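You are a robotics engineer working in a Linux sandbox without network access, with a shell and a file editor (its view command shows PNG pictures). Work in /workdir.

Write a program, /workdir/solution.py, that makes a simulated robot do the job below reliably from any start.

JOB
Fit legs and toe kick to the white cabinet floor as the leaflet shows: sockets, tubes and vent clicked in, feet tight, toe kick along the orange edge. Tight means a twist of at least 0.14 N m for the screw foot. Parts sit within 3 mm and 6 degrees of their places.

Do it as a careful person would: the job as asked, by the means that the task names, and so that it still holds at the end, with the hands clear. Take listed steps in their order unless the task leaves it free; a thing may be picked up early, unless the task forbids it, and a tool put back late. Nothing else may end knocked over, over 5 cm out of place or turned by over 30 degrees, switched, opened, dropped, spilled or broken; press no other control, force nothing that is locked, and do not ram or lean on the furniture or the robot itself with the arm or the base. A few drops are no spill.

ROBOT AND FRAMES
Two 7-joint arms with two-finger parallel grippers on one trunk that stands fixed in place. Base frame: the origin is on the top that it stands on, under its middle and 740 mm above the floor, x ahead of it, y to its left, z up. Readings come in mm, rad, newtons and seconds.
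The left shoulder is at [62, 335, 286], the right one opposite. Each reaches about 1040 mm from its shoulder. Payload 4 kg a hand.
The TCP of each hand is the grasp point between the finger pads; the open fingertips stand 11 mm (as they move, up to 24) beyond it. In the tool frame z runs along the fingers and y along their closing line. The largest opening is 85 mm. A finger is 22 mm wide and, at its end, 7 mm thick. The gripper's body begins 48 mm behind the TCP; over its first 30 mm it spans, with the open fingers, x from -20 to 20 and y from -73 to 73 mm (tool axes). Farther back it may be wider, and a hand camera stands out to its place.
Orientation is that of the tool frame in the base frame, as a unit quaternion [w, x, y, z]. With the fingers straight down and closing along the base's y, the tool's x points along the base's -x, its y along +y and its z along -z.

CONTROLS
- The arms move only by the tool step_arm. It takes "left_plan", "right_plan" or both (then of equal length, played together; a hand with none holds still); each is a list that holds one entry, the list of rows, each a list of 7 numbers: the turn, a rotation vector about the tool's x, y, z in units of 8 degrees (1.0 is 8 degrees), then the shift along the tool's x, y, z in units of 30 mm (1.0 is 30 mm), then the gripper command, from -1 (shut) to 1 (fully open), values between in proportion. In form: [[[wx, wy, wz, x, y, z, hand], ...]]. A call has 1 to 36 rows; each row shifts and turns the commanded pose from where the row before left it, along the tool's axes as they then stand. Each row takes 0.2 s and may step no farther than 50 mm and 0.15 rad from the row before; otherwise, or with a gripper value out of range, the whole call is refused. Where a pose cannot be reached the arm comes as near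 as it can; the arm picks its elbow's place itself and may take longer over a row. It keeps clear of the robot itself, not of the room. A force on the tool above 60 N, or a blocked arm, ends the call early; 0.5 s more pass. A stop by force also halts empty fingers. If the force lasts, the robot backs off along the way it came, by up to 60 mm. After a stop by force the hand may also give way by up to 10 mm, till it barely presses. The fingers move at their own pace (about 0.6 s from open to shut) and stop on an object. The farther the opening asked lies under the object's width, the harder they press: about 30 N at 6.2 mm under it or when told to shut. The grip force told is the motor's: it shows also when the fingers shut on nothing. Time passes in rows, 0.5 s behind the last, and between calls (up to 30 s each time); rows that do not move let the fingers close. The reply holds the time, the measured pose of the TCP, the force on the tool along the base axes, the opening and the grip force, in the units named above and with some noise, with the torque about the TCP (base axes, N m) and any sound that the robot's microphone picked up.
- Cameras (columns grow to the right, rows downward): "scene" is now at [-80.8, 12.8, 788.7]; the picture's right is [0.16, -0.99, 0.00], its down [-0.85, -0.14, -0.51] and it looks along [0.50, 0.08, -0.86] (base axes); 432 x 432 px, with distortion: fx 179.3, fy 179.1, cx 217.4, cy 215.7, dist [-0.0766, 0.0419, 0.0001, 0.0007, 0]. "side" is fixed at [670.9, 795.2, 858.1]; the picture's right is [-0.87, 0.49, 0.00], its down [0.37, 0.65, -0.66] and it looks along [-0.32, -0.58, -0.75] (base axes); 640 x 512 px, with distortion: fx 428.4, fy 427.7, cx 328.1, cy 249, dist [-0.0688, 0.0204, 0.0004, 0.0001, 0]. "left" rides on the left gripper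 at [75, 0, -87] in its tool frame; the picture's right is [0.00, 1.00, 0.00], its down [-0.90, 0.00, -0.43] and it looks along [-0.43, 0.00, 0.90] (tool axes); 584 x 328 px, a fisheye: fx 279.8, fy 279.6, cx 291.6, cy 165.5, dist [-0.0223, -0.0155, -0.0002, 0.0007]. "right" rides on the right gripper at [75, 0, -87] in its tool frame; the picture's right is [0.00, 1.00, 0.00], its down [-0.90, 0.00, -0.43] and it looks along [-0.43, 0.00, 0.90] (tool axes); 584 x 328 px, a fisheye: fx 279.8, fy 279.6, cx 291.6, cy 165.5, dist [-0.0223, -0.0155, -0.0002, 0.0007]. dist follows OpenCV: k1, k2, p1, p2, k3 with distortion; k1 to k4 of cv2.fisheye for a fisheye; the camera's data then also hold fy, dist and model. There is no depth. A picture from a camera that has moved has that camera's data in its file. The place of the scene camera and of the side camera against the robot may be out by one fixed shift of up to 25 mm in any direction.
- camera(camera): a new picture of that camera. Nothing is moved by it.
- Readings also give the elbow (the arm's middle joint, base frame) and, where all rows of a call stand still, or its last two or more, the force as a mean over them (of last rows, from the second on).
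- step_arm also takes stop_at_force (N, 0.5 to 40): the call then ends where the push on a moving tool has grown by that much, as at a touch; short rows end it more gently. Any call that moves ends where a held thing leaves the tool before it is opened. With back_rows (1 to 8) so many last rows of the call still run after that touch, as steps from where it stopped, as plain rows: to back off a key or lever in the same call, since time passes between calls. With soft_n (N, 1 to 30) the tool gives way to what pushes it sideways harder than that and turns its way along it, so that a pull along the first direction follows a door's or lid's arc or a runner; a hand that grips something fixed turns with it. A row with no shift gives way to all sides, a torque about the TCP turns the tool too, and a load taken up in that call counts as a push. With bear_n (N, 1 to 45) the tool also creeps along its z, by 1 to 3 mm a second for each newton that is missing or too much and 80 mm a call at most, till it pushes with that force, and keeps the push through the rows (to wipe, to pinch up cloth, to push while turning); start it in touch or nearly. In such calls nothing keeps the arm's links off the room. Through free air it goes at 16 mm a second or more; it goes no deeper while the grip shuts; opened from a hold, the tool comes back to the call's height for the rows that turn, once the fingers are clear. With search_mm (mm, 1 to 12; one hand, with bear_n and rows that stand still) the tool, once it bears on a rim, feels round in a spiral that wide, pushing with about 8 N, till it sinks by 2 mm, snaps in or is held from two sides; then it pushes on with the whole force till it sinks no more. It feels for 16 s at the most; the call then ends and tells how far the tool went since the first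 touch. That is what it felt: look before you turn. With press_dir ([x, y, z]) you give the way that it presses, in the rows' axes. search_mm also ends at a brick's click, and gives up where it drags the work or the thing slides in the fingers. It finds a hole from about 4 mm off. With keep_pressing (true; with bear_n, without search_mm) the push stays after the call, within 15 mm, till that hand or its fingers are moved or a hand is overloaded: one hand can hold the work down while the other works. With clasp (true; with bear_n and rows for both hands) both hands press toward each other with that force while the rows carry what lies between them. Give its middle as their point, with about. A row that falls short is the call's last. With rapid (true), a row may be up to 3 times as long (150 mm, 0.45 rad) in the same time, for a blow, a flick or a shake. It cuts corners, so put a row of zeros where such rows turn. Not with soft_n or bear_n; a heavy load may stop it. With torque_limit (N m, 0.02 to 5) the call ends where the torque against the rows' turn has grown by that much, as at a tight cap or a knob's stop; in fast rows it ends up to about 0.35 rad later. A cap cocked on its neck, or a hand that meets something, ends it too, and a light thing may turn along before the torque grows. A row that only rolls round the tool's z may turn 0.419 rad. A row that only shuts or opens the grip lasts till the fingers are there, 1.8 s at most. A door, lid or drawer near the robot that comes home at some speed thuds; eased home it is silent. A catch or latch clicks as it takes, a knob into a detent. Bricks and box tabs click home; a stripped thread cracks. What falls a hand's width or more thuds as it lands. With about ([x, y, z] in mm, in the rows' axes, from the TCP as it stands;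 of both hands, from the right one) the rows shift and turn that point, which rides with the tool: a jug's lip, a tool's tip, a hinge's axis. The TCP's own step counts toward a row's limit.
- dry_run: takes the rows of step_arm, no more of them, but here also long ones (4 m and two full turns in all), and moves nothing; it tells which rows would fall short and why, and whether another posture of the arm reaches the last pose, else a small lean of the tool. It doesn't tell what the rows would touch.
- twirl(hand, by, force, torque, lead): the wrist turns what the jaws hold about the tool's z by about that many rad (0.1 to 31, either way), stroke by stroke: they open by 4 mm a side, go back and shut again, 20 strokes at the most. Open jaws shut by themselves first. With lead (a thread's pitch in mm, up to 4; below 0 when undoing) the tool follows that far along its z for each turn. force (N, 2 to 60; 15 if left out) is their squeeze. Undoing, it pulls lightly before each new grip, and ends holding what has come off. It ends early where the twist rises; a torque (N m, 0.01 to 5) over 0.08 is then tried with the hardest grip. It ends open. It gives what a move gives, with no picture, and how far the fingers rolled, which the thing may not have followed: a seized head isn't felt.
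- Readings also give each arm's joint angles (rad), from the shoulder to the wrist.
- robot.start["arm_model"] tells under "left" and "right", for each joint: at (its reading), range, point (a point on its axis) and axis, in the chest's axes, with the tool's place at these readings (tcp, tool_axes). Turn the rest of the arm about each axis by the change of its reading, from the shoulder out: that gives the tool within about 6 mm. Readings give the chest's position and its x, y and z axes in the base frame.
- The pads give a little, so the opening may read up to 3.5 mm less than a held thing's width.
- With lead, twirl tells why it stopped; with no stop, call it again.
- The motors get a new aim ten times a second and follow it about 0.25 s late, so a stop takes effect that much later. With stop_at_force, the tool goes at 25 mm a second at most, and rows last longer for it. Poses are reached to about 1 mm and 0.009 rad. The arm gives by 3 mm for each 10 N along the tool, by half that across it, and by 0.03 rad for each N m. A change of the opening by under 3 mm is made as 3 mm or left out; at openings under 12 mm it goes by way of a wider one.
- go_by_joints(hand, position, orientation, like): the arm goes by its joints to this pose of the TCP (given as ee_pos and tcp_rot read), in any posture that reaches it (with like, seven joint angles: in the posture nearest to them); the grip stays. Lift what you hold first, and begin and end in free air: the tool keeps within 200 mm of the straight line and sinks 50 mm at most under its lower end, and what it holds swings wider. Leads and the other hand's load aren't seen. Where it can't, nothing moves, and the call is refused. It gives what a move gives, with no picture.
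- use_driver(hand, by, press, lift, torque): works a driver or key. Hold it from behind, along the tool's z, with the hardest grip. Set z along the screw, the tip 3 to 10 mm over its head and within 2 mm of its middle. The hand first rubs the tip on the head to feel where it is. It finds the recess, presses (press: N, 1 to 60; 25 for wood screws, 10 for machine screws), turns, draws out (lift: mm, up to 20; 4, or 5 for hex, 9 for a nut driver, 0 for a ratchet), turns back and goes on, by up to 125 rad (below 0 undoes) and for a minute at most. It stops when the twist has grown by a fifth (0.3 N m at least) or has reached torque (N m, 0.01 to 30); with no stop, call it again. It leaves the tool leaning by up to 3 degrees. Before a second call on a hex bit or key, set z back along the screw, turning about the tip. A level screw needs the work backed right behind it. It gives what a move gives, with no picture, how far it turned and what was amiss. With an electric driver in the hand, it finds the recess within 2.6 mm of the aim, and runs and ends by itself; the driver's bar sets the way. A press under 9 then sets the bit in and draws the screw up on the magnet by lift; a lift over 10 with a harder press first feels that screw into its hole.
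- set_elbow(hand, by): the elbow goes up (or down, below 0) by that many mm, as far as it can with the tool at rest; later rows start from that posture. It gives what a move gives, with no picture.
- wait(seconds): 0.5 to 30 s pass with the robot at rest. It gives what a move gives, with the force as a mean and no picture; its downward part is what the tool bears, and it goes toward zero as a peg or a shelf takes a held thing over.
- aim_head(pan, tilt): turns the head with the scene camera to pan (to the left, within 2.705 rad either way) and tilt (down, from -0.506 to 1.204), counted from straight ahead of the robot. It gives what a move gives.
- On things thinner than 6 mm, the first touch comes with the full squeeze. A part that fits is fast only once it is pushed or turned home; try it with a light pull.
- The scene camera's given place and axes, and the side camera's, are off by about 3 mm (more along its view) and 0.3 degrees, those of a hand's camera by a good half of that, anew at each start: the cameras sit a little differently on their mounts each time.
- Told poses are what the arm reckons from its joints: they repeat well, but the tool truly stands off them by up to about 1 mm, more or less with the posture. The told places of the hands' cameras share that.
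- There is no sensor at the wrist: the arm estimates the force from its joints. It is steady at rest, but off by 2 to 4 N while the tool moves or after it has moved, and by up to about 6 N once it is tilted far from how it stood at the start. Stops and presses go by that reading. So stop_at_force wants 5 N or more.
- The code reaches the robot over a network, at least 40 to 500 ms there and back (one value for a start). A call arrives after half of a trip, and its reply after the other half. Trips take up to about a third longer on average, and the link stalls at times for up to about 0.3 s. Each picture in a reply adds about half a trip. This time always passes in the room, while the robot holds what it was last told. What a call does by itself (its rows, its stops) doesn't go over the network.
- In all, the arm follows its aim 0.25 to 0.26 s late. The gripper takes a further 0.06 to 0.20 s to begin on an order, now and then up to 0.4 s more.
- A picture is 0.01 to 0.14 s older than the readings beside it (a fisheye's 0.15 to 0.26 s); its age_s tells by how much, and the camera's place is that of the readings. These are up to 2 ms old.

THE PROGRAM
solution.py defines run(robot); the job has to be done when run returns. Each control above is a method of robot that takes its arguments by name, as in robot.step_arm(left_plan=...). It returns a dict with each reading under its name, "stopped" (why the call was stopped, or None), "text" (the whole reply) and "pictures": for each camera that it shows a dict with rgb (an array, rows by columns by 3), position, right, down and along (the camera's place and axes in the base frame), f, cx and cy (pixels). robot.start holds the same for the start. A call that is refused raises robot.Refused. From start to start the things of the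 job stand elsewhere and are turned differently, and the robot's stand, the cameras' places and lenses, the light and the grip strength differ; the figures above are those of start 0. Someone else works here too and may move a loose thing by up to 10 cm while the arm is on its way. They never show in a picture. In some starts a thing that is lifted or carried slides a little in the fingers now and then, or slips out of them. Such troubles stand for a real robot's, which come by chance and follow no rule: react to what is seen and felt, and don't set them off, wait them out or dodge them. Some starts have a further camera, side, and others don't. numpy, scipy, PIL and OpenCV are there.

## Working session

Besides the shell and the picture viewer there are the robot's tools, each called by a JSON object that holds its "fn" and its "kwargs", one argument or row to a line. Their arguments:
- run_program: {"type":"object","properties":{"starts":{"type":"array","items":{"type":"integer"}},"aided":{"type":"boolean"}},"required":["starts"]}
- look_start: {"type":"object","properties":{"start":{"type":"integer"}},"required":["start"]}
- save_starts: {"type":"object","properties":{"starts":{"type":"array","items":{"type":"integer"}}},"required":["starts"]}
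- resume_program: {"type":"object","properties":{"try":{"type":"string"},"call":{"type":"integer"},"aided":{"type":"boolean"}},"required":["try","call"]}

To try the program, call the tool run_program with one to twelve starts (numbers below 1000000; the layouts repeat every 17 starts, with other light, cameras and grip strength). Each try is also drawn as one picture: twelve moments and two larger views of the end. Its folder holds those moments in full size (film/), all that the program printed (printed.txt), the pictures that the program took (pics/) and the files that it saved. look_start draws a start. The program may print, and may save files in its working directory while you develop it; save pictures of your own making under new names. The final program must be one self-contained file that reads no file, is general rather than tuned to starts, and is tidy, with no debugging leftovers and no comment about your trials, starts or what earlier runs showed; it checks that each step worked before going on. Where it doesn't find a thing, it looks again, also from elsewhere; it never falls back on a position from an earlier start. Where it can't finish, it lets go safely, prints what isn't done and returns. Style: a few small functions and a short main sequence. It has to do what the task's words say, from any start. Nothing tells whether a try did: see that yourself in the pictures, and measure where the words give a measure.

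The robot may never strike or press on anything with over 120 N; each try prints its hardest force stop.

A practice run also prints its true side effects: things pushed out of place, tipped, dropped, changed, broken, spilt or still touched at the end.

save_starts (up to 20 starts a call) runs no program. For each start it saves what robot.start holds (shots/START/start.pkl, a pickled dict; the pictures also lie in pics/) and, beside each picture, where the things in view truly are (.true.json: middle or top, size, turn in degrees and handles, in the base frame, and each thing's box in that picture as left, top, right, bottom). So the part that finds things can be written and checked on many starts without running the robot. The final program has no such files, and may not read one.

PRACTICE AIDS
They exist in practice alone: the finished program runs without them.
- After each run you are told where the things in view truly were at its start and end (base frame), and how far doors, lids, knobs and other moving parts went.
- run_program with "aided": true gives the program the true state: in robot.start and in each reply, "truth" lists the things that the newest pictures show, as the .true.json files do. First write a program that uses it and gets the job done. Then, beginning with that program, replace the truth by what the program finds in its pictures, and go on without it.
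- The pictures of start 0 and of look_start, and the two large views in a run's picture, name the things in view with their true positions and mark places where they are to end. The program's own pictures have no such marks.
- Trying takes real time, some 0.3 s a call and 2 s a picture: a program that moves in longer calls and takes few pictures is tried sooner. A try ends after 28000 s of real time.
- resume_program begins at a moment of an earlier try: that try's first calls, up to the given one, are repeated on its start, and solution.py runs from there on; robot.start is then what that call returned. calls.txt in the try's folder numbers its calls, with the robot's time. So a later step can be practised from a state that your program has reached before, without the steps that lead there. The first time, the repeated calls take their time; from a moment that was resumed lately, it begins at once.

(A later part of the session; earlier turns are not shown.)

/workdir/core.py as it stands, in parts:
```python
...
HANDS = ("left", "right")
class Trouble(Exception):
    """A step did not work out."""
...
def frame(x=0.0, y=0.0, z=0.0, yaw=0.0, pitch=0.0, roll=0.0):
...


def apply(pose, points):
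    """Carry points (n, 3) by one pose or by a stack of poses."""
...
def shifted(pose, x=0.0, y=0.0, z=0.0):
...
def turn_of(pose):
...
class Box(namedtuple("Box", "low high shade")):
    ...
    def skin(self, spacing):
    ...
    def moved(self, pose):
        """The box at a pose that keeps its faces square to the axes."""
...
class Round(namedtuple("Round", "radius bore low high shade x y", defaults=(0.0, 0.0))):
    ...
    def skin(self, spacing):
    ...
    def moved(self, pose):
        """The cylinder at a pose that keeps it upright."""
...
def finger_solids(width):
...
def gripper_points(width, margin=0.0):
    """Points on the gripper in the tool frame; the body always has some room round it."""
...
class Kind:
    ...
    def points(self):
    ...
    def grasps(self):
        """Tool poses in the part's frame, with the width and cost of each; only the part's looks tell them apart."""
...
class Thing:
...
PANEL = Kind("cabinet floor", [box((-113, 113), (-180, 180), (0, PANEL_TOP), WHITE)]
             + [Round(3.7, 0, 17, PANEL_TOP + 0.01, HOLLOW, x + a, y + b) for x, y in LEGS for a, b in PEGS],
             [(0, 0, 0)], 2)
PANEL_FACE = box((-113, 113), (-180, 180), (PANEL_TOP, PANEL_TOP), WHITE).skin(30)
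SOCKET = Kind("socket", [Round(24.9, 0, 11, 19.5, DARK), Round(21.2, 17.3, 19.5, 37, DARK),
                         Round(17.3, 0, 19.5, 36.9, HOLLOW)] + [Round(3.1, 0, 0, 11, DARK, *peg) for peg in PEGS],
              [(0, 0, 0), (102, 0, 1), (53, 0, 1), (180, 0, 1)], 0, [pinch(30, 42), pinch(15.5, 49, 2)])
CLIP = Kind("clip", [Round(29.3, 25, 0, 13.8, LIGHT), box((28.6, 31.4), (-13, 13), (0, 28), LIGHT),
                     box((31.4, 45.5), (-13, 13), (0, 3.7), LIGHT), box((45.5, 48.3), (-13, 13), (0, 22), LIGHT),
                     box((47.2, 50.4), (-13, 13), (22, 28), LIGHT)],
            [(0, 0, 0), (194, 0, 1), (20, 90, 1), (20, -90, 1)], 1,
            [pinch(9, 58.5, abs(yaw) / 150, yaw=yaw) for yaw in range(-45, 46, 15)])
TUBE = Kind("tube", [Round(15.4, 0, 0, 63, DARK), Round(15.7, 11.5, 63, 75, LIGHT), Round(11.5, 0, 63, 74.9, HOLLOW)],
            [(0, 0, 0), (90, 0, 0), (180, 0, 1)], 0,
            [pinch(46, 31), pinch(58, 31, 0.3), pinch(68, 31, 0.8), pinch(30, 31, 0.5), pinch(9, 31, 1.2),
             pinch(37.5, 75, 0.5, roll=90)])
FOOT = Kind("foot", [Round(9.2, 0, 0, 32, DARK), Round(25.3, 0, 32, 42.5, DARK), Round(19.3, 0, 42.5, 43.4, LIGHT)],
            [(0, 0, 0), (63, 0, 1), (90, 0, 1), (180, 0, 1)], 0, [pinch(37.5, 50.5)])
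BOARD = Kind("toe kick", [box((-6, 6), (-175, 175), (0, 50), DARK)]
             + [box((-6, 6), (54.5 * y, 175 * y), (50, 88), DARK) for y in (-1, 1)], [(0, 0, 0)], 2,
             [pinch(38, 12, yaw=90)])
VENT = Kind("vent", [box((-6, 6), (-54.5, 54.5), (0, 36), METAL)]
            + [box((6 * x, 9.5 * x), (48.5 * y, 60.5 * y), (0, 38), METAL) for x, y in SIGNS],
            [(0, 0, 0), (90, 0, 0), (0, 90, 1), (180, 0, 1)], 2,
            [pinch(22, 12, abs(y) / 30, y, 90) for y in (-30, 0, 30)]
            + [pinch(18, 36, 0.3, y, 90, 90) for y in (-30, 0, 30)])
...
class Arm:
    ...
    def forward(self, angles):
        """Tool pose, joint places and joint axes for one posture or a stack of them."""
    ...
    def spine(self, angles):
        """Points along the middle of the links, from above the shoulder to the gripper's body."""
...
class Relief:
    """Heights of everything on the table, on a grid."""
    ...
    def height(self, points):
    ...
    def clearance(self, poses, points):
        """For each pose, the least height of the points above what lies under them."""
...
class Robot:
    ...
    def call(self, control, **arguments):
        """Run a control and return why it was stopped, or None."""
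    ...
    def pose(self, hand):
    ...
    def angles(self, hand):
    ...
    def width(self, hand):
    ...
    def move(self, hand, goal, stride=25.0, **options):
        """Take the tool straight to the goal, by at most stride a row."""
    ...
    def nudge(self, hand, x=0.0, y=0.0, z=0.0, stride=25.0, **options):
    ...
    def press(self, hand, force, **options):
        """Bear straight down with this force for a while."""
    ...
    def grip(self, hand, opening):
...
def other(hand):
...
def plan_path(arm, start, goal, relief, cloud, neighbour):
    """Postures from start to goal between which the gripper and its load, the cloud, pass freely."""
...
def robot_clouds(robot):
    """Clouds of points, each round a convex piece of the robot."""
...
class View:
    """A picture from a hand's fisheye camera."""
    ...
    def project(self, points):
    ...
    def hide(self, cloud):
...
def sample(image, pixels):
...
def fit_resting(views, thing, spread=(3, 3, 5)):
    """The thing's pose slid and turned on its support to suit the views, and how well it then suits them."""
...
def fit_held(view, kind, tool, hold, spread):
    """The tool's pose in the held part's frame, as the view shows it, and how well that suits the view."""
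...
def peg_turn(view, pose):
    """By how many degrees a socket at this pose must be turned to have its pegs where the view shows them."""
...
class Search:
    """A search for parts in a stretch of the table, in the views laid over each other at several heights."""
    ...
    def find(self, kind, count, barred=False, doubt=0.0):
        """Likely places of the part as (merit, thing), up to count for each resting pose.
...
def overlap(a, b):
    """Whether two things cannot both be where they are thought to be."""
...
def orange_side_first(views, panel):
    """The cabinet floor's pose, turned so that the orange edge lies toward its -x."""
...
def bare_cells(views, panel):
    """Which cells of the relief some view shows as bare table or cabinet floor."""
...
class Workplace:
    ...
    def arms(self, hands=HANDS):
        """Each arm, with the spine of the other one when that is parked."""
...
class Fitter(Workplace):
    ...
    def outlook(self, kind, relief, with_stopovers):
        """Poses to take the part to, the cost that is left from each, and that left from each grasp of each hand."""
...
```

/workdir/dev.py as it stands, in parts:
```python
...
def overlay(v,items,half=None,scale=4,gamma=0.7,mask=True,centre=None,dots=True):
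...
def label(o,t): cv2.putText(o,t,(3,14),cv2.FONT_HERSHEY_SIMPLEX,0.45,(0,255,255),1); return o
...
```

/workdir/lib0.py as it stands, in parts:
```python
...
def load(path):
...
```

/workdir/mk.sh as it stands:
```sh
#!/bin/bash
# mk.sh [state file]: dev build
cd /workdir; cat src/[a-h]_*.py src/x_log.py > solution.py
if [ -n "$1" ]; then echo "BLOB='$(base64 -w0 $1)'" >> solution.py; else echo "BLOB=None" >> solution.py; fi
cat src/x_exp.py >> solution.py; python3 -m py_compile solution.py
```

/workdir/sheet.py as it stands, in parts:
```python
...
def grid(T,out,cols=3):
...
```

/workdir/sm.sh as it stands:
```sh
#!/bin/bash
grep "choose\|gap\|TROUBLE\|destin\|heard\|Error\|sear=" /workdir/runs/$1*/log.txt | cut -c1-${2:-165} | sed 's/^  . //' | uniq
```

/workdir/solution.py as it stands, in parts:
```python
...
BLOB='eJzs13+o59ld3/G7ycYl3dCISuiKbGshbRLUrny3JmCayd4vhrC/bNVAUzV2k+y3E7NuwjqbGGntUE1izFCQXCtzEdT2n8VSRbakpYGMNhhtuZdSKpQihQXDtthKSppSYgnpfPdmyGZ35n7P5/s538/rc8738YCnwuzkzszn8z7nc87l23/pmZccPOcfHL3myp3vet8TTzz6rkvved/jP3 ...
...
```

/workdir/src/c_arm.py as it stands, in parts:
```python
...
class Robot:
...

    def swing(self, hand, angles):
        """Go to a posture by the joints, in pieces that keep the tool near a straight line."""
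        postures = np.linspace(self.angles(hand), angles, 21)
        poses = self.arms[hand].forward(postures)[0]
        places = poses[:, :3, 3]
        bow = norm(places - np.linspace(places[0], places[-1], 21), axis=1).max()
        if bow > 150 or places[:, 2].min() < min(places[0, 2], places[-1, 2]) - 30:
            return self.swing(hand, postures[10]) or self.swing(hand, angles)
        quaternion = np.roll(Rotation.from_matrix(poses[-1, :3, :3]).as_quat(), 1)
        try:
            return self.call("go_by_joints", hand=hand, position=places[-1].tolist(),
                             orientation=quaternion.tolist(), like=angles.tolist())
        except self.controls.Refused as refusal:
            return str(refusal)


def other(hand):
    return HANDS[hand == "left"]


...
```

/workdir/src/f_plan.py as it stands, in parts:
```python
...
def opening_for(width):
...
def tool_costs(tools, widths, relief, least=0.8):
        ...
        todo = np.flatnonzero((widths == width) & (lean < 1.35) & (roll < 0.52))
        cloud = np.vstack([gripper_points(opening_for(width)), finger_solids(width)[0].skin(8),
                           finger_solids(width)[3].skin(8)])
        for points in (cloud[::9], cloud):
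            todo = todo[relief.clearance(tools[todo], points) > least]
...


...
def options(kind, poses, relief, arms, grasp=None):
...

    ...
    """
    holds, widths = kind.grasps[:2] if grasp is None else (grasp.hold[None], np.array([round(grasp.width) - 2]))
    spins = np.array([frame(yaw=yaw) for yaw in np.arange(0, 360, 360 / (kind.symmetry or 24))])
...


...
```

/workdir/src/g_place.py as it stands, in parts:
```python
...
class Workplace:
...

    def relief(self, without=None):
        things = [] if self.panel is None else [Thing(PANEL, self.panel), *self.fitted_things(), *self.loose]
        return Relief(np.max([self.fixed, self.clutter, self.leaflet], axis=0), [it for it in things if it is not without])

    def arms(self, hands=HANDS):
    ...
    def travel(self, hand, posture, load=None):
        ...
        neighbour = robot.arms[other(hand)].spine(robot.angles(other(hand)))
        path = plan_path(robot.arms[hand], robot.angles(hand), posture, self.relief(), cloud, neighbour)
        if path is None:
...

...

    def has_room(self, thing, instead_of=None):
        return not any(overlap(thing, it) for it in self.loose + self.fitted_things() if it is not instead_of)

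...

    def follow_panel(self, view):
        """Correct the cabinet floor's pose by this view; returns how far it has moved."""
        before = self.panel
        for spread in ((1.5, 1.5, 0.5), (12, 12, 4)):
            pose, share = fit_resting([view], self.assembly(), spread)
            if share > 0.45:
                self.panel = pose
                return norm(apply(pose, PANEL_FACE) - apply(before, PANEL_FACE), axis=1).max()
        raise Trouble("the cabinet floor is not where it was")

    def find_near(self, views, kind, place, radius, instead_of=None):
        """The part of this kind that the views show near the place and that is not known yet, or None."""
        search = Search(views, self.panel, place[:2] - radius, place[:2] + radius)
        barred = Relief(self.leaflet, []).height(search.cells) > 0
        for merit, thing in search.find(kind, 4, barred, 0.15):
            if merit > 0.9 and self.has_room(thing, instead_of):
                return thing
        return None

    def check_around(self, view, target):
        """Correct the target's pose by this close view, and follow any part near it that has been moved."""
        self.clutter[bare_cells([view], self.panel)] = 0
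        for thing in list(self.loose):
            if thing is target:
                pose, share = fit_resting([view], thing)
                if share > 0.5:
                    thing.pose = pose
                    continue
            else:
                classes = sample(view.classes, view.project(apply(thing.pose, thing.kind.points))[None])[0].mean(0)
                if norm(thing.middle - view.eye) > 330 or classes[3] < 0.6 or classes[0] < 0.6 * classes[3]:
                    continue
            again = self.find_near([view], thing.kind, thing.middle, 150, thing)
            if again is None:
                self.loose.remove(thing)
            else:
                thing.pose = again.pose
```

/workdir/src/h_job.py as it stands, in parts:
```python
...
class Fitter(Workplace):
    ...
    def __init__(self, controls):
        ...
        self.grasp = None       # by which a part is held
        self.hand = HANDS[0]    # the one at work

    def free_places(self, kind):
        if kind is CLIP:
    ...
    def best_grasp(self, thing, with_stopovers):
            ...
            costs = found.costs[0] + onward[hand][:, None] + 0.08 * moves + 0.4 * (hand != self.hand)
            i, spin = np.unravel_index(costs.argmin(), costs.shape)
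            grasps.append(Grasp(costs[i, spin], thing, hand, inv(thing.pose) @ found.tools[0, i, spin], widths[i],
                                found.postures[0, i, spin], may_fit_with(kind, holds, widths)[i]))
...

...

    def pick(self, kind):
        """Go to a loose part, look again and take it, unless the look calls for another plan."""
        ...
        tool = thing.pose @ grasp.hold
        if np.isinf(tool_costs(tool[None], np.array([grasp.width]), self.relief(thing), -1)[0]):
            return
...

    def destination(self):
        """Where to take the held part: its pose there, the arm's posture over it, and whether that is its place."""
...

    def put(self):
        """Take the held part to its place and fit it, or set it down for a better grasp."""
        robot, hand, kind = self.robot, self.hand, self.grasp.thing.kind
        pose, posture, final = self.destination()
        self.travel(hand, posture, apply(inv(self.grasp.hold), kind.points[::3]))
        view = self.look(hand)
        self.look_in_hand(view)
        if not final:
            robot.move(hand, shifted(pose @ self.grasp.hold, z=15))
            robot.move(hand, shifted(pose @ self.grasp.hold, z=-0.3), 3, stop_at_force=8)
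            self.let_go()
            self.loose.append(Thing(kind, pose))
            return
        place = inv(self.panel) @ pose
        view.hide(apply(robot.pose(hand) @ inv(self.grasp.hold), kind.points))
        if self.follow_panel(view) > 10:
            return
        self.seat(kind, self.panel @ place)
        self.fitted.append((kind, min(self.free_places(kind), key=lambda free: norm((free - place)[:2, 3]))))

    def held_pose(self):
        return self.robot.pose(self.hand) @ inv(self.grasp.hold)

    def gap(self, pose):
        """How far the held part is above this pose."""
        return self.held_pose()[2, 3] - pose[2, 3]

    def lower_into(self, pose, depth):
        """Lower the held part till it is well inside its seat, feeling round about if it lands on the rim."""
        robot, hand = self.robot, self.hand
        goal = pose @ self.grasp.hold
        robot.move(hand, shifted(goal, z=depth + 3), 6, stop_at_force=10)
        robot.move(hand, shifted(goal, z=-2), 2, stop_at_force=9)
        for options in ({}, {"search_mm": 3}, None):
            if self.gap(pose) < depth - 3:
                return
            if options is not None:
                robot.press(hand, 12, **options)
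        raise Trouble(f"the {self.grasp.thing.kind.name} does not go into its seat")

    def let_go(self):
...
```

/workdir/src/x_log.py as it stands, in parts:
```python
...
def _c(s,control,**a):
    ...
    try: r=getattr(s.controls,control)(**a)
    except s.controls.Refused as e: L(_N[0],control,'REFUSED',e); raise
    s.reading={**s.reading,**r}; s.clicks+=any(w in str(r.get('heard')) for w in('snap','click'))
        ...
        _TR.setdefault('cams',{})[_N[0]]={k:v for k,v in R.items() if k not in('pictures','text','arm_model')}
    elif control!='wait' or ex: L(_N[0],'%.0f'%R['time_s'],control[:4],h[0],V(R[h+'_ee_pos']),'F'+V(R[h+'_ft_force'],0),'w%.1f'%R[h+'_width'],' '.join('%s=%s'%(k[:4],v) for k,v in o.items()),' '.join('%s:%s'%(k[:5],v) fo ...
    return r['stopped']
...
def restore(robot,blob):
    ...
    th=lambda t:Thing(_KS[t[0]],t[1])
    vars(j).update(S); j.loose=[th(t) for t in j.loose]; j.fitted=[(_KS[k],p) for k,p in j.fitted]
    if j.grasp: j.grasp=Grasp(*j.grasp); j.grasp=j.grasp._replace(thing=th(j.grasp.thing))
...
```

```bash
cd /workdir; ls runs/016*/pics | grep png | tail -22 | tr '\n' ' '; cat >> t_see.py <<'E'
def held_view(run,n):
    """view for log call n, with the robot's readings, and the job state before it"""
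    cams=pickle.load(open(glob.glob(f'runs/{run}*/cams.pk')[0],'rb')); R=cams[n]
    ns=sorted(int(f.split('_')[-1][:-3]) for f in glob.glob(f'runs/{run}*/state_*.pk'))
    j=job(run,max(k for k in ns if k<n)); j.robot.reading={**j.robot.reading,**R}
    fs=sorted(glob.glob(f'runs/{run}*/pics/*_left.json')+glob.glob(f'runs/{run}*/pics/*_right.json'))
    fs=[f for f in fs if '/000_' not in f and 'true' not in f]
    f=sorted(fs,key=lambda f:int(f.split('/')[-1].split('_')[0]))[sorted(cams).index(n)-len(cams)]
    c=json.load(open(f)); c['rgb']=cv2.imread(f[:-4]+'png')[...,::-1].copy(); h='left' if 'left' in f else 'right'
    v=View(c,h,robot_clouds(j.robot),j.panel); v.pose=v.pose@j.corrections[h]; v.tool=j.robot.pose(h)
    later=[k for k in ns if k>=n]; v.after=job(run,later[0]) if later else None
    return v,j
E
python3 - <<'E'
from t_see import *
T=[]
for n in (401,407,447,452,493,497):
    v,j=held_view('016',n); g=j.grasp or v.after.grasp
    T.append(label(overlay(v,[(TUBE,v.tool@inv(g.hold))],half=110,scale=1.8),str(n)))
grid(T,'v/a.png',3)
E
```

```text
408_left.png 416_left.png 424_left.png 428_left.png 436_left.png 443_right.png 450_right.png 456_right.png 466_right.png 471_right.png 479_right.png 482_right.png 491_right.png 498_right.png 504_right.png 512_right.png 517_right.png 524_right.png 530_right.png 539_right.png 546_right.png 550_right.png 
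```

View /workdir/v/a.png

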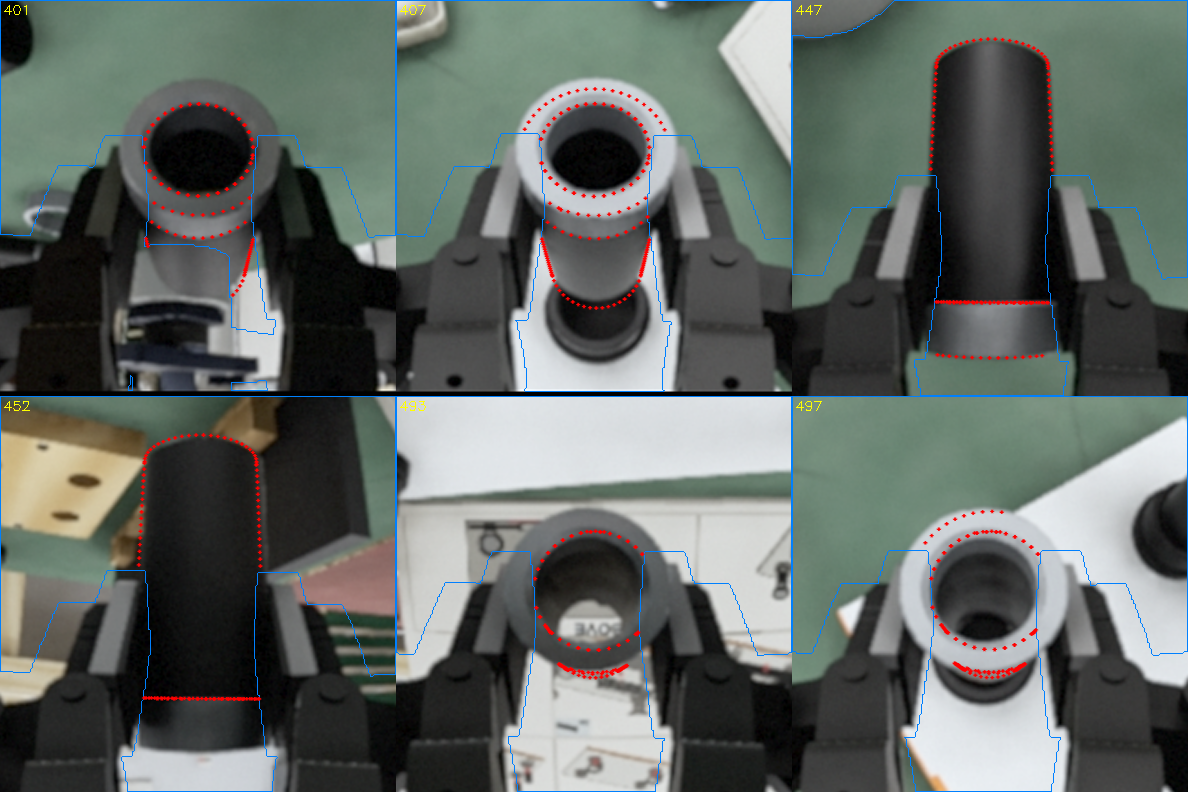

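```bash
cd /workdir; python3 - <<'E'
p='src/f_plan.py'; s=open(p).read()
s=s.replace("np.array([round(grasp.width) - 2])","np.array([grasp.width])")
open(p,'w').write(s)

p='src/g_place.py'; s=open(p).read()
s=s.replace('''    def relief(self, without=None):
        things = [] if self.panel is None else [Thing(PANEL, self.panel), *self.fitted_things(), *self.loose]
        return Relief(np.max([self.fixed, self.clutter, self.leaflet], axis=0), [it for it in things if it is not without])
''','''    def relief(self, without=None, floor=0):
        things = [] if self.panel is None else [Thing(PANEL, self.panel), *self.fitted_things(), *self.loose]
        heights = np.max([self.fixed, self.clutter, self.leaflet], axis=0).clip(floor)
        return Relief(heights, [thing for thing in things if thing is not without])
''')
s=s.replace("posture, self.relief(), cloud, neighbour)","posture, self.relief(floor=45), cloud, neighbour)")
a=s.index("    def follow_panel")
s=s[:a]+'''    def follow_panel(self, view):
        """Correct the cabinet floor's pose by this view; returns how far it has moved."""
        before = self.panel
        fits = [fit_resting([view], self.assembly(), spread) for spread in ((1.5, 1.5, 0.5), (8, 8, 3))]
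        pose, share = fits[fits[1][1] > fits[0][1] + 0.08]
        if share < 0.4:
            view = self.look_down(view.hand, *self.panel[:2, 3], 470) or view
            found = Search([view], None, self.panel[:2, 3] - 330, self.panel[:2, 3] + 330).find(PANEL, 2)
            if not found or found[0][0] < 0.8:
                raise Trouble("the cabinet floor is not where it was")
            self.panel = orange_side_first([view], found[0][1].pose)
            return np.inf
        self.panel = pose
        return norm(apply(pose, PANEL_FACE) - apply(before, PANEL_FACE), axis=1).max()

    def find_near(self, views, kind, place):
        """Note a part of this kind that the views show near the place and that is not known yet, if there is one."""
        search = Search(views, self.panel, place[:2] - 200, place[:2] + 200)
        barred = Relief(self.leaflet, []).height(search.cells) > 0
        for merit, thing in search.find(kind, 6, barred, 0.1):
            if merit > 1.0 and self.has_room(thing):
                self.loose.append(thing)
                return True
        return False

    def seek(self, hand, kind, place):
        """Look for a part that has gone from the place: first round about it, then everywhere."""
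        views = [self.look_down(hand, *place[:2] + (0, side), 340) for side in (-60, 60)]
        if not (any(views) and self.find_near(list(filter(None, views)), kind, place)):
            self.survey()

    def missing(self, view):
        """The loose parts near the camera in whose place the view shows bare ground."""
        def gone(thing):
            classes = sample(view.classes, view.project(apply(thing.pose, thing.kind.points))[None])[0].mean(0)
            return norm(thing.middle - view.eye) < 330 and classes[3] > 0.6 and classes[0] > 0.7 * classes[3]
        return list(filter(gone, self.loose))
'''
s=s.replace('''    def has_room(self, thing, instead_of=None):
        return not any(overlap(thing, it) for it in self.loose + self.fitted_things() if it is not instead_of)''','''    def has_room(self, thing):
        return not any(overlap(thing, known) for known in self.loose + self.fitted_things())''')
open(p,'w').write(s)

p='src/h_job.py'; s=open(p).read()
s=s.replace('''        self.hand = HANDS[0]    # the one at work
''','''        self.hand = HANDS[0]    # the one at work
        self.shunned = []       # tool poses at which a grasp has failed
''')
s=s.replace('''            i, spin = np.unravel_index(costs.argmin(), costs.shape)
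            grasps.append''','''            for tool in self.shunned:
                costs += 1.5 * (abs((found.tools[0] - tool)[..., :3, :] / [0.3, 0.3, 0.3, 10]).max((-1, -2)) < 1)
            i, spin = np.unravel_index(costs.argmin(), costs.shape)
            grasps.append''')
a=s.index("    def pick"); b=s.index("    def destination")
s=s[:a]+'''    def approach(self, kind):
        """Go over a loose part and look again. Returns the grasp, or None if the look calls for another plan."""
        if not any(thing.kind is kind for thing in self.loose):
            return self.survey()
        grasp = self.choose(kind)
        thing, self.hand = grasp.thing, grasp.hand
        self.park(other(self.hand))
        self.robot.grip(self.hand, opening_for(grasp.width))
        self.travel(self.hand, grasp.posture)
        view = self.look(self.hand)
        self.clutter[bare_cells([view], self.panel)] = 0
        planned, (thing.pose, share) = thing.pose, fit_resting([view], thing)
        for gone in [thing] if share < 0.5 else self.missing(view):
            self.loose.remove(gone)
            return self.seek(self.hand, gone.kind, gone.middle)
        change = inv(planned) @ thing.pose
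        cost = tool_costs((thing.pose @ grasp.hold)[None], np.array([grasp.width]), self.relief(thing), -1)[0]
        return grasp if norm(change[:3, 3]) < 10 and norm(turn_of(change)) < 0.2 and cost < np.inf else None

    def pick(self, kind):
        """Take a loose part and lift it."""
        grasp = self.approach(kind)
        if grasp is None:
            return
        robot, hand, tool = self.robot, self.hand, grasp.thing.pose @ grasp.hold
        robot.move(hand, tool, 5, stop_at_force=12)
        miss = inv(tool) @ robot.pose(hand)
        if norm(miss[:3, 3]) < 3:
            robot.grip(hand, 0)
        if abs(robot.width(hand) - grasp.width) > 4:
            self.shunned.append(tool)
            self.let_go(grasp.width)
            raise Trouble(f"the fingers did not get hold of the {kind.name}")
        self.loose.remove(grasp.thing)
        miss = inv(tool) @ robot.pose(hand)     # the pads centre and square the part along their closing line
        self.grasp = grasp._replace(hold=grasp.hold @ frame(miss[0, 3], 0, miss[2, 3], pitch=np.degrees(turn_of(miss)[1])))
        robot.move(hand, hover_over(robot.pose(hand)), 6)
        self.check_held()
        self.look_in_hand(self.look(hand), first=True)

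    def check_held(self):
        if self.robot.width(self.hand) < self.grasp.width - 6:
            raise Trouble(f"the {self.grasp.thing.kind.name} has slipped out")

    def look_in_hand(self, view, first=False):
        """Correct the hold by the view."""
        kind, hold, tool = self.grasp.thing.kind, self.grasp.hold, self.robot.pose(self.hand)
        spin = 2 if kind is CLIP or not first else 0.01
        kept, share = fit_held(view, kind, tool, hold, (0.5, 0.5, 0.2, 0.2, spin))
        hold = kept if first else hold
        if first and kind is SOCKET:
            hold = frame(yaw=-peg_turn(view, tool @ inv(hold))) @ hold
            hold, share = fit_held(view, kind, tool, hold, (0.3, 0.3, 0.1, 0.2, 2))
        self.grasp = self.grasp._replace(hold=hold)

'''+s[b:]
a=s.index("    def put")
s=s[:a]+'''    def put(self):
        """Take the held part to its place and fit it, or set it down for a better grasp."""
        robot, hand, kind = self.robot, self.hand, self.grasp.thing.kind
        pose, posture, final = self.destination()
        self.travel(hand, posture, apply(inv(self.grasp.hold), kind.points[::3]))
        view = self.look(hand)
        self.check_held()
        self.look_in_hand(view)
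        if not final:
            robot.move(hand, shifted(pose @ self.grasp.hold, z=15), 5, stop_at_force=8)
            robot.move(hand, shifted(pose @ self.grasp.hold, z=-1), 2, stop_at_force=6)
            self.check_held()
            self.loose.append(Thing(kind, pose))
            return self.let_go(self.grasp.width)
        place = inv(self.panel) @ pose
        view.hide(apply(self.held_pose(), kind.points))
        if self.follow_panel(view) > 10:
            return
        self.grasp = self.grasp._replace(may_fit=False)     # if this fails, it is set down and taken anew
        self.seat(kind, self.panel @ place)
        self.fitted.append((kind, min(self.free_places(kind), key=lambda free: norm((free - place)[:2, 3]))))
        self.let_go(self.grasp.width)

    def held_pose(self):
        return self.robot.pose(self.hand) @ inv(self.grasp.hold)

    def gap(self, pose):
        """How far the held part is above this pose."""
        return self.held_pose()[2, 3] - pose[2, 3]

    def lower_into(self, pose, depth):
        """Lower the held part into its seat, feeling round about if it lands on the rim."""
        robot, hand = self.robot, self.hand
        goal = pose @ self.grasp.hold
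        if not robot.move(hand, shifted(goal, z=depth + 3), 5, stop_at_force=9):
            robot.move(hand, shifted(goal, z=-2), 2, stop_at_force=9)
        for options in ({}, {"search_mm": 3}):
            self.check_held()
            if self.gap(pose) > depth - 3:
                robot.press(hand, 12, **options)

    def snap_in(self, pose, depth):
        """Push the held part home till it clicks; between two attempts it may settle in the opened fingers."""
        robot, hand, clicks = self.robot, self.hand, self.robot.clicks
        self.lower_into(pose, depth)
        for force in (22, 32, 0, 22, 36):
            if robot.clicks > clicks:
                return
            if force:
                robot.press(hand, force)
            elif self.gap(pose) < depth - 2:
                robot.grip(hand, self.grasp.width + 6)
                robot.grip(hand, 0)
            else:
                break
        if robot.clicks == clicks:
            raise Trouble(f"the {self.grasp.thing.kind.name} did not click")

    def let_go(self, width):
        robot, hand = self.robot, self.hand
        robot.grip(hand, opening_for(width))
        self.grasp = None
        robot.move(hand, hover_over(robot.pose(hand)), 10)

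    def recover(self):
        """After a trouble: get the hand into free air, and look for the part if it has been dropped."""
        robot, hand = self.robot, self.hand
        cloud = gripper_points(round(robot.width(hand)))
        if self.grasp:
            cloud = np.vstack([cloud, apply(inv(self.grasp.hold), self.grasp.thing.kind.points)])
        room = self.relief().clearance(robot.pose(hand)[None], cloud)[0]
        if room < 30:
            robot.nudge(hand, z=min(40 - room, 90), stride=5)
        if self.grasp and robot.width(hand) < self.grasp.width - 6:
            kind, self.grasp = self.grasp.thing.kind, None
            robot.grip(hand, 60)
            self.seek(hand, kind, robot.pose(hand)[:3, 3])

    def fit_all(self, kind):
        for _ in range(12 + 8 * COUNTS[kind]):
            if not self.free_places(kind):
                return
            try:
                self.put() if self.grasp else self.pick(kind)
            except Trouble as trouble:
                print(f"Trying again: {trouble}.")
                self.recover()
        raise Trouble(f"a {kind.name} could not be fitted")
'''
open(p,'w').write(s)
E
cat > src/x_exp.py <<'E'

def _seat(self,kind,pose):
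    robot,hand=self.robot,self.hand; goal=pose@self.grasp.hold
    gap=lambda t:L('  . gap',t,V(self.held_pose()[:3,3]-pose[:3,3]),'clicks',robot.clicks)
    if kind in (BOARD,VENT): robot.move(hand,shifted(goal,z=DEPTHS[kind]+6),5,stop_at_force=10); self.look(hand)
    if kind in (SOCKET,TUBE,VENT): self.snap_in(pose,DEPTHS[kind]); gap('snap'); return
    self.lower_into(pose,DEPTHS[kind]); gap('in')
    if kind is FOOT:
        self.look(hand)
        for i in range(4):
            robot.call('twirl',hand=hand,by=12,force=20,torque=0.2,lead=2.5); gap('twirl'); self.look(hand)
            L('  . gap',truth_near(FOOT,pose[:3,3]+[0,0,21.7]),robot.reading.get('stopped'))
    elif kind is CLIP:
        robot.press(hand,8); gap('press')
    else:
        for f in (10,20,30): robot.press(hand,f); gap('press%d'%f)
Fitter.seat=_seat
_lg=Fitter.let_go
def _lg2(s,w):
    _lg(s,w); s.look(s.hand)
    if s.fitted: t=s.fitted_things()[-1]; L('  . gap after',desc(t))
Fitter.let_go=_lg2
def run(robot):
    j=restore(robot,BLOB) if BLOB else Fitter(robot)
    try:
        if not BLOB:
            for h in HANDS: j.robot.nudge(h,z=max(0,350-j.robot.pose(h)[2,3]),stride=40)
            j.survey()
        for kind in (SOCKET,CLIP,TUBE,FOOT,BOARD,VENT): j.fit_all(kind)
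        snapshot(j)
    except Exception: L(traceback.format_exc()[-600:])
    finish()
E
sed -i "s/^    vars(j).update(S); j.loose=\[th(t) for t in j.loose\]; j.fitted=\[(_KS/    vars(j).update(S); j.loose=[th(t) for t in j.loose]; j.fitted=[(_KS/" src/x_log.py
./mk.sh runs/015_start0/state_181.pk
```

```text
(no output)
```

{"fn": "resume_program", "kwargs": {
  "try": "015_start0",
  "call": 181,
  "aided": true
}}

```text
start 0: the program ran to its end; ended at 860 s after 196 calls; force stops 0; side effects: cabtube is still touched; picture: runs/017_start0/film.png
truly, at the start (base frame, mm): cabinet floor middle [350.0, 147.0, 9.0], turned -82.0 degrees; toe kick clip middle [420.0, 456.0, 14.0], turned 112.0 degrees; toe kick clip middle [396.0, 645.0, 14.0], turned -13.0 degrees; toe kick board middle [515.0, -170.0, 50.0], turned -90.0 degrees; leg socket middle [137.0, 174.0, 19.0], turned -8.0 degrees; leg tube middle [265.0, -236.0, 15.0], turned -38.0 degrees; screw foot middle [138.0, -153.0, 22.0], turned 24.0 degrees; leg socket middle [136.0, 435.0, 19.0], turned 111.0 degrees; leg tube middle [136.0, 81.0, 15.0], turned -136.0 degrees; screw foot middle [211.0, -371.0, 22.0], turned -49.0 degrees; leg socket middle [162.0, 335.0, 19.0], turned 75.0 degrees; leg tube middle [244.0, -116.0, 15.0], turned 134.0 degrees; screw foot middle [369.0, -283.0, 22.0], turned -63.0 degrees; leg socket middle [257.0, 416.0, 19.0], turned 129.0 degrees; leg tube middle [311.0, -140.0, 15.0], turned 79.0 degrees; screw foot middle [364.0, -384.0, 22.0], turned -57.0 degrees
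truly, at the end (base frame, mm): cabinet floor middle [351.0, 144.0, 9.0], turned -79.0 degrees; toe kick clip middle [308.0, 9.0, 32.0], turned -79.0 degrees; toe kick clip middle [259.0, 254.0, 32.0], turned -79.0 degrees; toe kick board middle [515.0, -170.0, 50.0], turned -90.0 degrees; leg socket middle [317.0, 10.0, 26.0], turned -79.0 degrees; leg tube middle [386.0, 278.0, 62.0], turned -106.0 degrees; screw foot middle [138.0, -153.0, 22.0], turned 24.0 degrees; leg socket middle [433.0, 33.0, 26.0], turned -79.0 degrees; leg tube middle [270.0, 256.0, 62.0], turned -95.0 degrees; screw foot middle [211.0, -371.0, 22.0], turned -49.0 degrees; leg socket middle [270.0, 256.0, 26.0], turned 101.0 degrees; leg tube middle [317.0, 10.0, 62.0], turned -125.0 degrees; screw foot middle [369.0, -283.0, 22.0], turned -63.0 degrees; leg socket middle [386.0, 278.0, 26.0], turned 101.0 degrees; leg tube middle [249.0, -157.0, 136.0], turned -142.0 degrees; screw foot middle [364.0, -384.0, 22.0], turned -57.0 degrees
ere; nothing moved.
Trying again: the arm stopped on its way: it found no way there; nothing moved.
Trying again: the arm stopped on its way: it found no way there; nothing moved.
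Trying again: the arm stopped on its way: it found no way there; nothing moved.
Trying again: the arm stopped on its way: it found no way there; nothing moved.
Trying again: the arm stopped on its way: it found no way there; nothing moved.
Trying again: the arm stopped on its way: it found no way there; nothing moved.
Trying again: the arm stopped on its way: it found no way there; nothing moved.
Trying again: the arm stopped on its way: it found no way there; nothing moved.
Trying again: the arm stopped on its way: it found no way there; nothing moved.
Trying again: the arm stopped on its way: it found no way there; nothing moved.
Trying again: the arm stopped on its way: it found no way there; nothing moved.
Trying again: the arm stopped on its way: it found no way there; nothing moved.
Trying again: the arm stopped on its way: it found no way there; nothing moved.
Trying again: the arm stopped on its way: it found no way there; nothing moved.
Trying again: the arm stopped on its way: it found no way there; nothing moved.
Trying again: the arm stopped on its way: it found no way there; nothing moved.
Trying again: the arm stopped on its way: it found no way there; nothing moved.
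Trying again: the arm stopped on its way: it found no way there; nothing moved.
Trying again: the arm stopped on its way: it found no way there; nothing moved.
Trying again: the arm stopped on its way: it found no way there; nothing moved.
Trying again: the arm stopped on its way: it found no way there; nothing moved.
Trying again: the arm stopped on its way: it found no way there; nothing moved.
Trying again: the arm stopped on its way: it found no way there; nothing moved.
Trying again: the arm stopped on its way: it found no way there; nothing moved.
Trying again: the arm stopped on its way: it found no way there; nothing moved.
Trying again: the arm stopped on its way: it found no way there; nothing moved.
Trying again: the arm stopped on its way: it found no way there; nothing moved.
Trying again: the arm stopped on its way: it found no way there; nothing moved.
Trying again: the arm stopped on its way: it found no way there; nothing moved.
Trying again: the arm stopped on its way: it found no way there; nothing moved.
Trying again: the arm stopped on its way: it found no way there; nothing moved.
```

```bash
cd /workdir; ./sm.sh 017 | awk '!s[substr($0,1,45)]++'; grep -n -m1 -B14 REFUSED runs/017*/log.txt | cut -c1-170; python3 - <<'E'
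import pickle,numpy as np
s=pickle.load(open('/workdir/shots/0/start.pkl','rb')); print(np.round(s['arm_model']['right']['range'],2).tolist())
E
```

```text
choose 1.0 left clip(398.2,645.3,14.0) yaw-103.0 up1.00 fit=True w58 toolz(-0.06,-0.25,-0.97) hold(-4,0,24) 
destination clip(152.0,-34.0,14.0) yaw-135.0 up1.00 final=False q(1.3,0.4,0.2,2.2,-0.7,0.6,-1.2) 
gap after clip(306.2,7.4,32.0) yaw-169.4 up1.00 T(-0.8,-0.6,0.0) y-79.0 t0
choose 0.8 left clip(152.0,-34.0,14.0) yaw-135.0 up1.00 T(0.0,0.0,0.0) y-45.0 t0 fit=True w58 toolz(-0.18,-0.18,-0.97) hold(-4,0,24) 
destination clip(260.3,253.1,32.0) yaw-169.4 up1.00 final=True q(0.2,0.3,0.1,2.3,-0.2,0.8,-0.2) 
gap in (-0.2,0.0,0.4) clicks 0
gap press (-0.2,-0.0,0.3) clicks 0
gap after clip(260.6,253.3,32.0) yaw-169.3 up1.00 T(0.6,-0.7,0.0) y-79.0 t0
choose 1.3 left tube(245.1,-115.2,15.7) yaw133.7 up0.00 T(1.1,0.8,0.7) y134.0 t90 fit=True w31 toolz(0.35,-0.36,-0.87) hold(-12,0,53) [11s]
destination tube(317.6,9.6,62.0) yaw55.7 up1.00 final=True q(1.4,1.0,-0.0,1.4,0.7,1.6,0.5) 
241 565 step l (309.4,-0.8,77.4) F(-3,1,21) w30.8 bear=22 heard:snap
gap snap (-0.4,-1.0,-1.8) clicks 1
gap after tube(317.5,10.1,62.0) yaw10.8 up1.00 T(0.5,0.1,0.0) y-125.0 t0
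choose 2.2 right tube(265.5,-235.8,15.7) yaw-38.4 up0.00 T(0.5,0.2,0.7) y-38.0 t90 fit=True w31 toolz(-0.39,0.31,-0.87) hold(-12,0,53) [5s]
destination tube(386.4,277.8,62.0) yaw70.8 up1.00 final=True q(0.9,0.8,-0.0,2.0,0.4,-0.7,-0.1) 
265 636 step r (380.1,263.2,80.6) F(-1,-2,1) w30.8 bear=12 sear=3 stopp:row 8 (right): it sank and bears again, or is held from two sides the r:[-3.1, -3.0, -16.8]
266 639 step r (381.5,264.9,78.1) F(-3,-8,22) w30.8 bear=22 heard:snap
gap snap (-0.8,-0.2,-0.1) clicks 2
gap after tube(386.5,276.8,62.0) yaw10.8 up1.00 T(0.5,-1.2,0.0) y-106.0 t0
choose 3.0 right tube(134.9,79.9,15.7) yaw-135.8 up0.00 T(-1.1,-1.1,0.7) y-136.0 t90 fit=False w31 toolz(-0.00,-0.00,-1.00) hold(-14,-0,46) [11s]
destination tube(168.0,-32.0,15.7) yaw90.0 up0.00 final=False q(1.2,0.4,-0.0,2.2,-0.0,0.6,-2.8) [4s]
choose 1.3 right tube(168.0,-32.0,15.7) yaw90.0 up0.00 T(-1.0,0.0,0.7) y90.0 t90 fit=True w31 toolz(-0.00,-0.50,-0.87) hold(-12,0,53) 
destination tube(270.6,254.8,62.0) yaw85.8 up1.00 final=True q(1.0,0.7,-0.0,2.2,0.6,-0.8,-0.2) 
308 752 step r (268.7,242.9,77.4) F(-2,-10,22) w30.8 bear=22 heard:snap
gap snap (0.6,1.1,0.4) clicks 3
gap after tube(269.8,255.5,62.0) yaw10.8 up1.00 T(-0.2,-0.5,0.0) y-95.0 t0
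choose 3.7 right tube(311.0,-139.9,15.7) yaw78.8 up0.00 T(0.0,0.1,0.7) y79.0 t90 fit=False w75 toolz(-0.25,0.05,-0.97) hold(-6,-1,38) [5s]
destination tube(250.0,-158.0,15.7) yaw132.1 up0.00 final=False q(0.7,0.5,-0.0,2.2,0.0,0.8,0.0) [4s]
choose 1.8 right tube(250.0,-158.0,15.7) yaw132.1 up0.00 T(1.0,0.0,0.7) y135.0 t90 fit=True w31 toolz(0.35,-0.35,-0.87) hold(-12,-0,53) 
destination tube(432.7,32.2,62.0) yaw-64.2 up1.00 final=True q(1.2,1.2,0.0,0.9,0.7,1.9,-2.4) 
  !! TROUBLE the arm stopped on its way: it found no way there; nothing moved
  !! TROUBLE a tube could not be fitted
195-  . choose 1.8 right tube(250.0,-158.0,15.7) yaw132.1 up0.00 T(1.0,0.0,0.7) y135.0 t90 fit=True w31 toolz(0.35,-0.35,-0.87) hold(-12,-0,53) 
196-334 811 step r (250.8,-157.6,92.0) F(1,0,-0) w41.2  
197-335 812 go_b r (250.7,-157.8,142.5) F(2,-0,-0) w41.2  
198-336 815 go_b r (238.8,-146.4,97.9) F(-1,-1,2) w41.2  
199-338 cam right
200-  . fit_resting 0.80 d(0.0,0.4,-0.0) tube(249.9,-157.7,15.7) yaw132.3 up0.00 T(0.9,0.3,0.7) y135.0 t90 
201-339 821 step r (239.3,-147.0,28.4) F(1,-0,1) w41.2 stop=12 
202-340 823 step r (239.4,-147.0,28.5) F(-0,1,1) w30.8  
203-341 826 step r (238.9,-146.3,98.9) F(0,-0,-1) w30.8  
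204-343 cam right
205-  . fit_held 0.57 d(-0.1,0.4,-0.1)(0.0,-0.1,-0.0) tube(249.6,-157.1,86.2) yaw-112.8 up-0.00 T(0.6,-0.1,0.2) y-138.0 t90 
206-  . state 343
207-  . destination tube(432.7,32.2,62.0) yaw-64.2 up1.00 final=True q(1.2,1.2,0.0,0.9,0.7,1.9,-2.4) 
208-344 830 go_b r (238.5,-146.1,149.3) F(-1,-1,-0) w30.8  
209:345 go_by_joints REFUSED it found no way there; nothing moved
[[-3.05, 3.05], [-2.2, 2.2], [-3.05, 3.05], [0.03, 2.53], [-3.05, 3.05], [-2.04, 2.04], [-3.05, 3.05]]
```

```bash
cd /workdir; python3 - <<'E'
from t_see import *
n=sorted(int(f.split('_')[-1][:-3]) for f in glob.glob('runs/017*/state_*.pk')); print(n[:6])
j=job('017',n[1]); g=j.grasp
R=j.relief(); poses,left,on=j.outlook(CLIP,R,False)
T=poses[0]@g.hold; print(g.hold[:3,3],g.width,tool_costs(T[None],np.array([g.width]),R,-2),R.clearance(T[None],gripper_points(68.5)))
for k in (0,3):
    P=apply(T,finger_solids(g.width)[k].skin(8)); c=P[:,2]-R.height(P); print(c.min(),apply(inv(poses[0]),P[[c.argmin()]]))
cams=pickle.load(open('runs/017_start0/cams.pk','rb')); j=job('017',343); j.robot.reading={**j.robot.reading,**cams[343]}
pose,post,final=j.destination(); r=j.robot; arm=r.arms['right']; nb=r.arms['left'].spine(r.angles('left'))
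cloud=np.vstack([gripper_points(31,6.0),apply(inv(j.grasp.hold),TUBE.points[::3])])
path=plan_path(arm,r.angles('right'),post,j.relief(floor=45),cloud,nb); print(r.angles('right'),np.array(path))
for a,b in zip([r.angles('right')]+path,path): print(arm.forward(np.linspace(a,b,7))[0][:,:3,3].round().tolist())
E
```

```text
[181, 192, 204, 213, 224, 234]
[-3.38 -0.5  22.49] 58.5 [inf] [3.49]
1.0580644698080803 [[ -9.29 -37.22   1.06]]
-5.567131294625277 [[-1.84 28.74  2.93]]
[ 1.21  0.48 -0.15  2.31  0.72  0.81  0.39] [[ 1.17  0.34 -0.2   2.25  0.61  0.97  0.54]
 [ 1.18  1.17  0.    0.89  0.74  1.85 -2.39]]
[[239.0, -146.0, 99.0], [239.0, -146.0, 107.0], [240.0, -145.0, 116.0], [240.0, -145.0, 124.0], [240.0, -145.0, 132.0], [239.0, -146.0, 141.0], [239.0, -146.0, 149.0]]
[[239.0, -146.0, 149.0], [278.0, -96.0, 155.0], [318.0, -53.0, 157.0], [355.0, -18.0, 158.0], [387.0, 9.0, 156.0], [412.0, 29.0, 153.0], [428.0, 44.0, 147.0]]
```

```bash
cd /workdir; python3 - <<'E'
p='src/f_plan.py'; s=open(p).read()
s=s.replace('''        cloud = np.vstack([gripper_points(opening_for(width)), finger_solids(width)[0].skin(8),
                           finger_solids(width)[3].skin(8)])
''','''        cloud = np.vstack([gripper_points(opening_for(width))] + [tip.skin(8) for tip in finger_solids(width + 4)[::3]])
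''')
open(p,'w').write(s)
p='src/c_arm.py'; s=open(p).read()
a=s.index("    def swing"); b=s.index("def other(")
s=s[:a]+'''    def swing(self, hand, angles):
        """Go to a posture by the joints, in pieces that keep the tool near a straight line."""
        postures = np.linspace(self.angles(hand), angles, 21)
        poses = self.arms[hand].forward(postures)[0]
        places = poses[:, :3, 3]
        bow = norm(places - np.linspace(places[0], places[-1], 21), axis=1).max()
        if bow < 150 and places[:, 2].min() > min(places[0, 2], places[-1, 2]) - 30:
            quaternion = np.roll(Rotation.from_matrix(poses[-1, :3, :3]).as_quat(), 1)
            try:
                return self.call("go_by_joints", hand=hand, position=places[-1].tolist(),
                                 orientation=quaternion.tolist(), like=angles.tolist())
            except self.controls.Refused:
                if abs(postures[-1] - postures[0]).max() < 0.5:
                    return self.move(hand, poses[-1])
        return self.swing(hand, postures[10]) or self.swing(hand, angles)


'''+s[b:]
open(p,'w').write(s)
p='src/x_log.py'; s=open(p).read()
s=s.replace("L(_N[0],control,'REFUSED',e)","L(_N[0],control,'REFUSED',e,V(a.get('like',[]),2))")
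s=s.replace("'w%.1f'%R[h+'_width'],","'w%.1f'%R[h+'_width']+(' dq'+V(R[h+'_joint angles']-np.array(a['like']),1) if 'like' in a and abs(R[h+'_joint angles']-np.array(a['like'])).max()>0.15 else ''),")
open(p,'w').write(s)
p='src/x_exp.py'; s=open(p).read()
s=s.replace("def run(robot):","def print(*a): pass\ndef run(robot):")
open(p,'w').write(s)
E
./mk.sh runs/017_start0/state_343.pk
```

```text
(no output)
```

{"fn": "resume_program", "kwargs": {
  "try": "017_start0",
  "call": 343,
  "aided": true
}}

```text
start 0: the program crashed; ended at 834 s after 0 calls; force stops 0; side effects: cabtube is still touched; picture: runs/018_start0/film.png
truly, at the start (base frame, mm): cabinet floor middle [350.0, 147.0, 9.0], turned -82.0 degrees; toe kick clip middle [420.0, 456.0, 14.0], turned 112.0 degrees; toe kick clip middle [396.0, 645.0, 14.0], turned -13.0 degrees; toe kick board middle [515.0, -170.0, 50.0], turned -90.0 degrees; leg socket middle [137.0, 174.0, 19.0], turned -8.0 degrees; leg tube middle [265.0, -236.0, 15.0], turned -38.0 degrees; screw foot middle [138.0, -153.0, 22.0], turned 24.0 degrees; leg socket middle [136.0, 435.0, 19.0], turned 111.0 degrees; leg tube middle [136.0, 81.0, 15.0], turned -136.0 degrees; screw foot middle [211.0, -371.0, 22.0], turned -49.0 degrees; leg socket middle [162.0, 335.0, 19.0], turned 75.0 degrees; leg tube middle [244.0, -116.0, 15.0], turned 134.0 degrees; screw foot middle [369.0, -283.0, 22.0], turned -63.0 degrees; leg socket middle [257.0, 416.0, 19.0], turned 129.0 degrees; leg tube middle [311.0, -140.0, 15.0], turned 79.0 degrees; screw foot middle [364.0, -384.0, 22.0], turned -57.0 degrees
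truly, at the end (base frame, mm): cabinet floor middle [350.0, 143.0, 9.0], turned -78.0 degrees; toe kick clip middle [308.0, 8.0, 32.0], turned -79.0 degrees; toe kick clip middle [257.0, 253.0, 32.0], turned -78.0 degrees; toe kick board middle [515.0, -170.0, 50.0], turned -90.0 degrees; leg socket middle [318.0, 9.0, 26.0], turned -78.0 degrees; leg tube middle [382.0, 278.0, 62.0], turned -109.0 degrees; screw foot middle [138.0, -153.0, 22.0], turned 24.0 degrees; leg socket middle [433.0, 33.0, 26.0], turned -78.0 degrees; leg tube middle [268.0, 255.0, 62.0], turned -94.0 degrees; screw foot middle [211.0, -371.0, 22.0], turned -49.0 degrees; leg socket middle [268.0, 254.0, 26.0], turned 102.0 degrees; leg tube middle [318.0, 9.0, 62.0], turned -123.0 degrees; screw foot middle [369.0, -283.0, 22.0], turned -63.0 degrees; leg socket middle [383.0, 278.0, 26.0], turned 102.0 degrees; leg tube middle [249.0, -157.0, 85.0], turned -137.0 degrees; screw foot middle [364.0, -384.0, 22.0], turned -57.0 degrees
Traceback (most recent call last):
  File "solution.py", line 1485, in run
    for kind in (SOCKET,CLIP,TUBE,FOOT,BOARD,VENT): j.fit_all(kind)
                                                    ~~~~~~~~~^^^^^^
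  File "solution.py", line 1377, in fit_all
    self.put() if self.grasp else self.pick(kind)
    ~~~~~~~~^^
  File "solution.py", line 1451, in w
    def w(s,*a,**k): snapshot(s); return g(s,*a,**k)
                     ~~~~~~~~^^^
  File "solution.py", line 1436, in snapshot
    open('state_%d.pk'%_N[0],'wb').write(zlib.compress(pickle.dumps(S))); L('  . state',_N[0])
                                                                          ~^^^^^^^^^^^^^^^^^^^
  File "solution.py", line 1386, in L
    def L(*a): print(*a,file=_F,flush=True)
               ~~~~~^^^^^^^^^^^^^^^^^^^^^^^
TypeError: print() got an unexpected keyword argument 'file'

During handling of the above exception, another exception occurred:

Traceback (most recent call last):
  File "solution.py", line 1487, in run
    except Exception: L(traceback.format_exc()[-600:])
                      ~^^^^^^^^^^^^^^^^^^^^^^^^^^^^^^^
  File "solution.py", line 1386, in L
    def L(*a): print(*a,file=_F,flush=True)
               ~~~~~^^^^^^^^^^^^^^^^^^^^^^^
TypeError: print() got an unexpected keyword argument 'file'
```

```bash
cd /workdir; sed -i 's/^def L(\*a): print(\*a,file=_F,flush=True)/def L(*a): _F.write(" ".join(map(str,a))+"\\n"); _F.flush()/' src/x_log.py; ./mk.sh runs/017_start0/state_343.pk
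```

```text
(no output)
```

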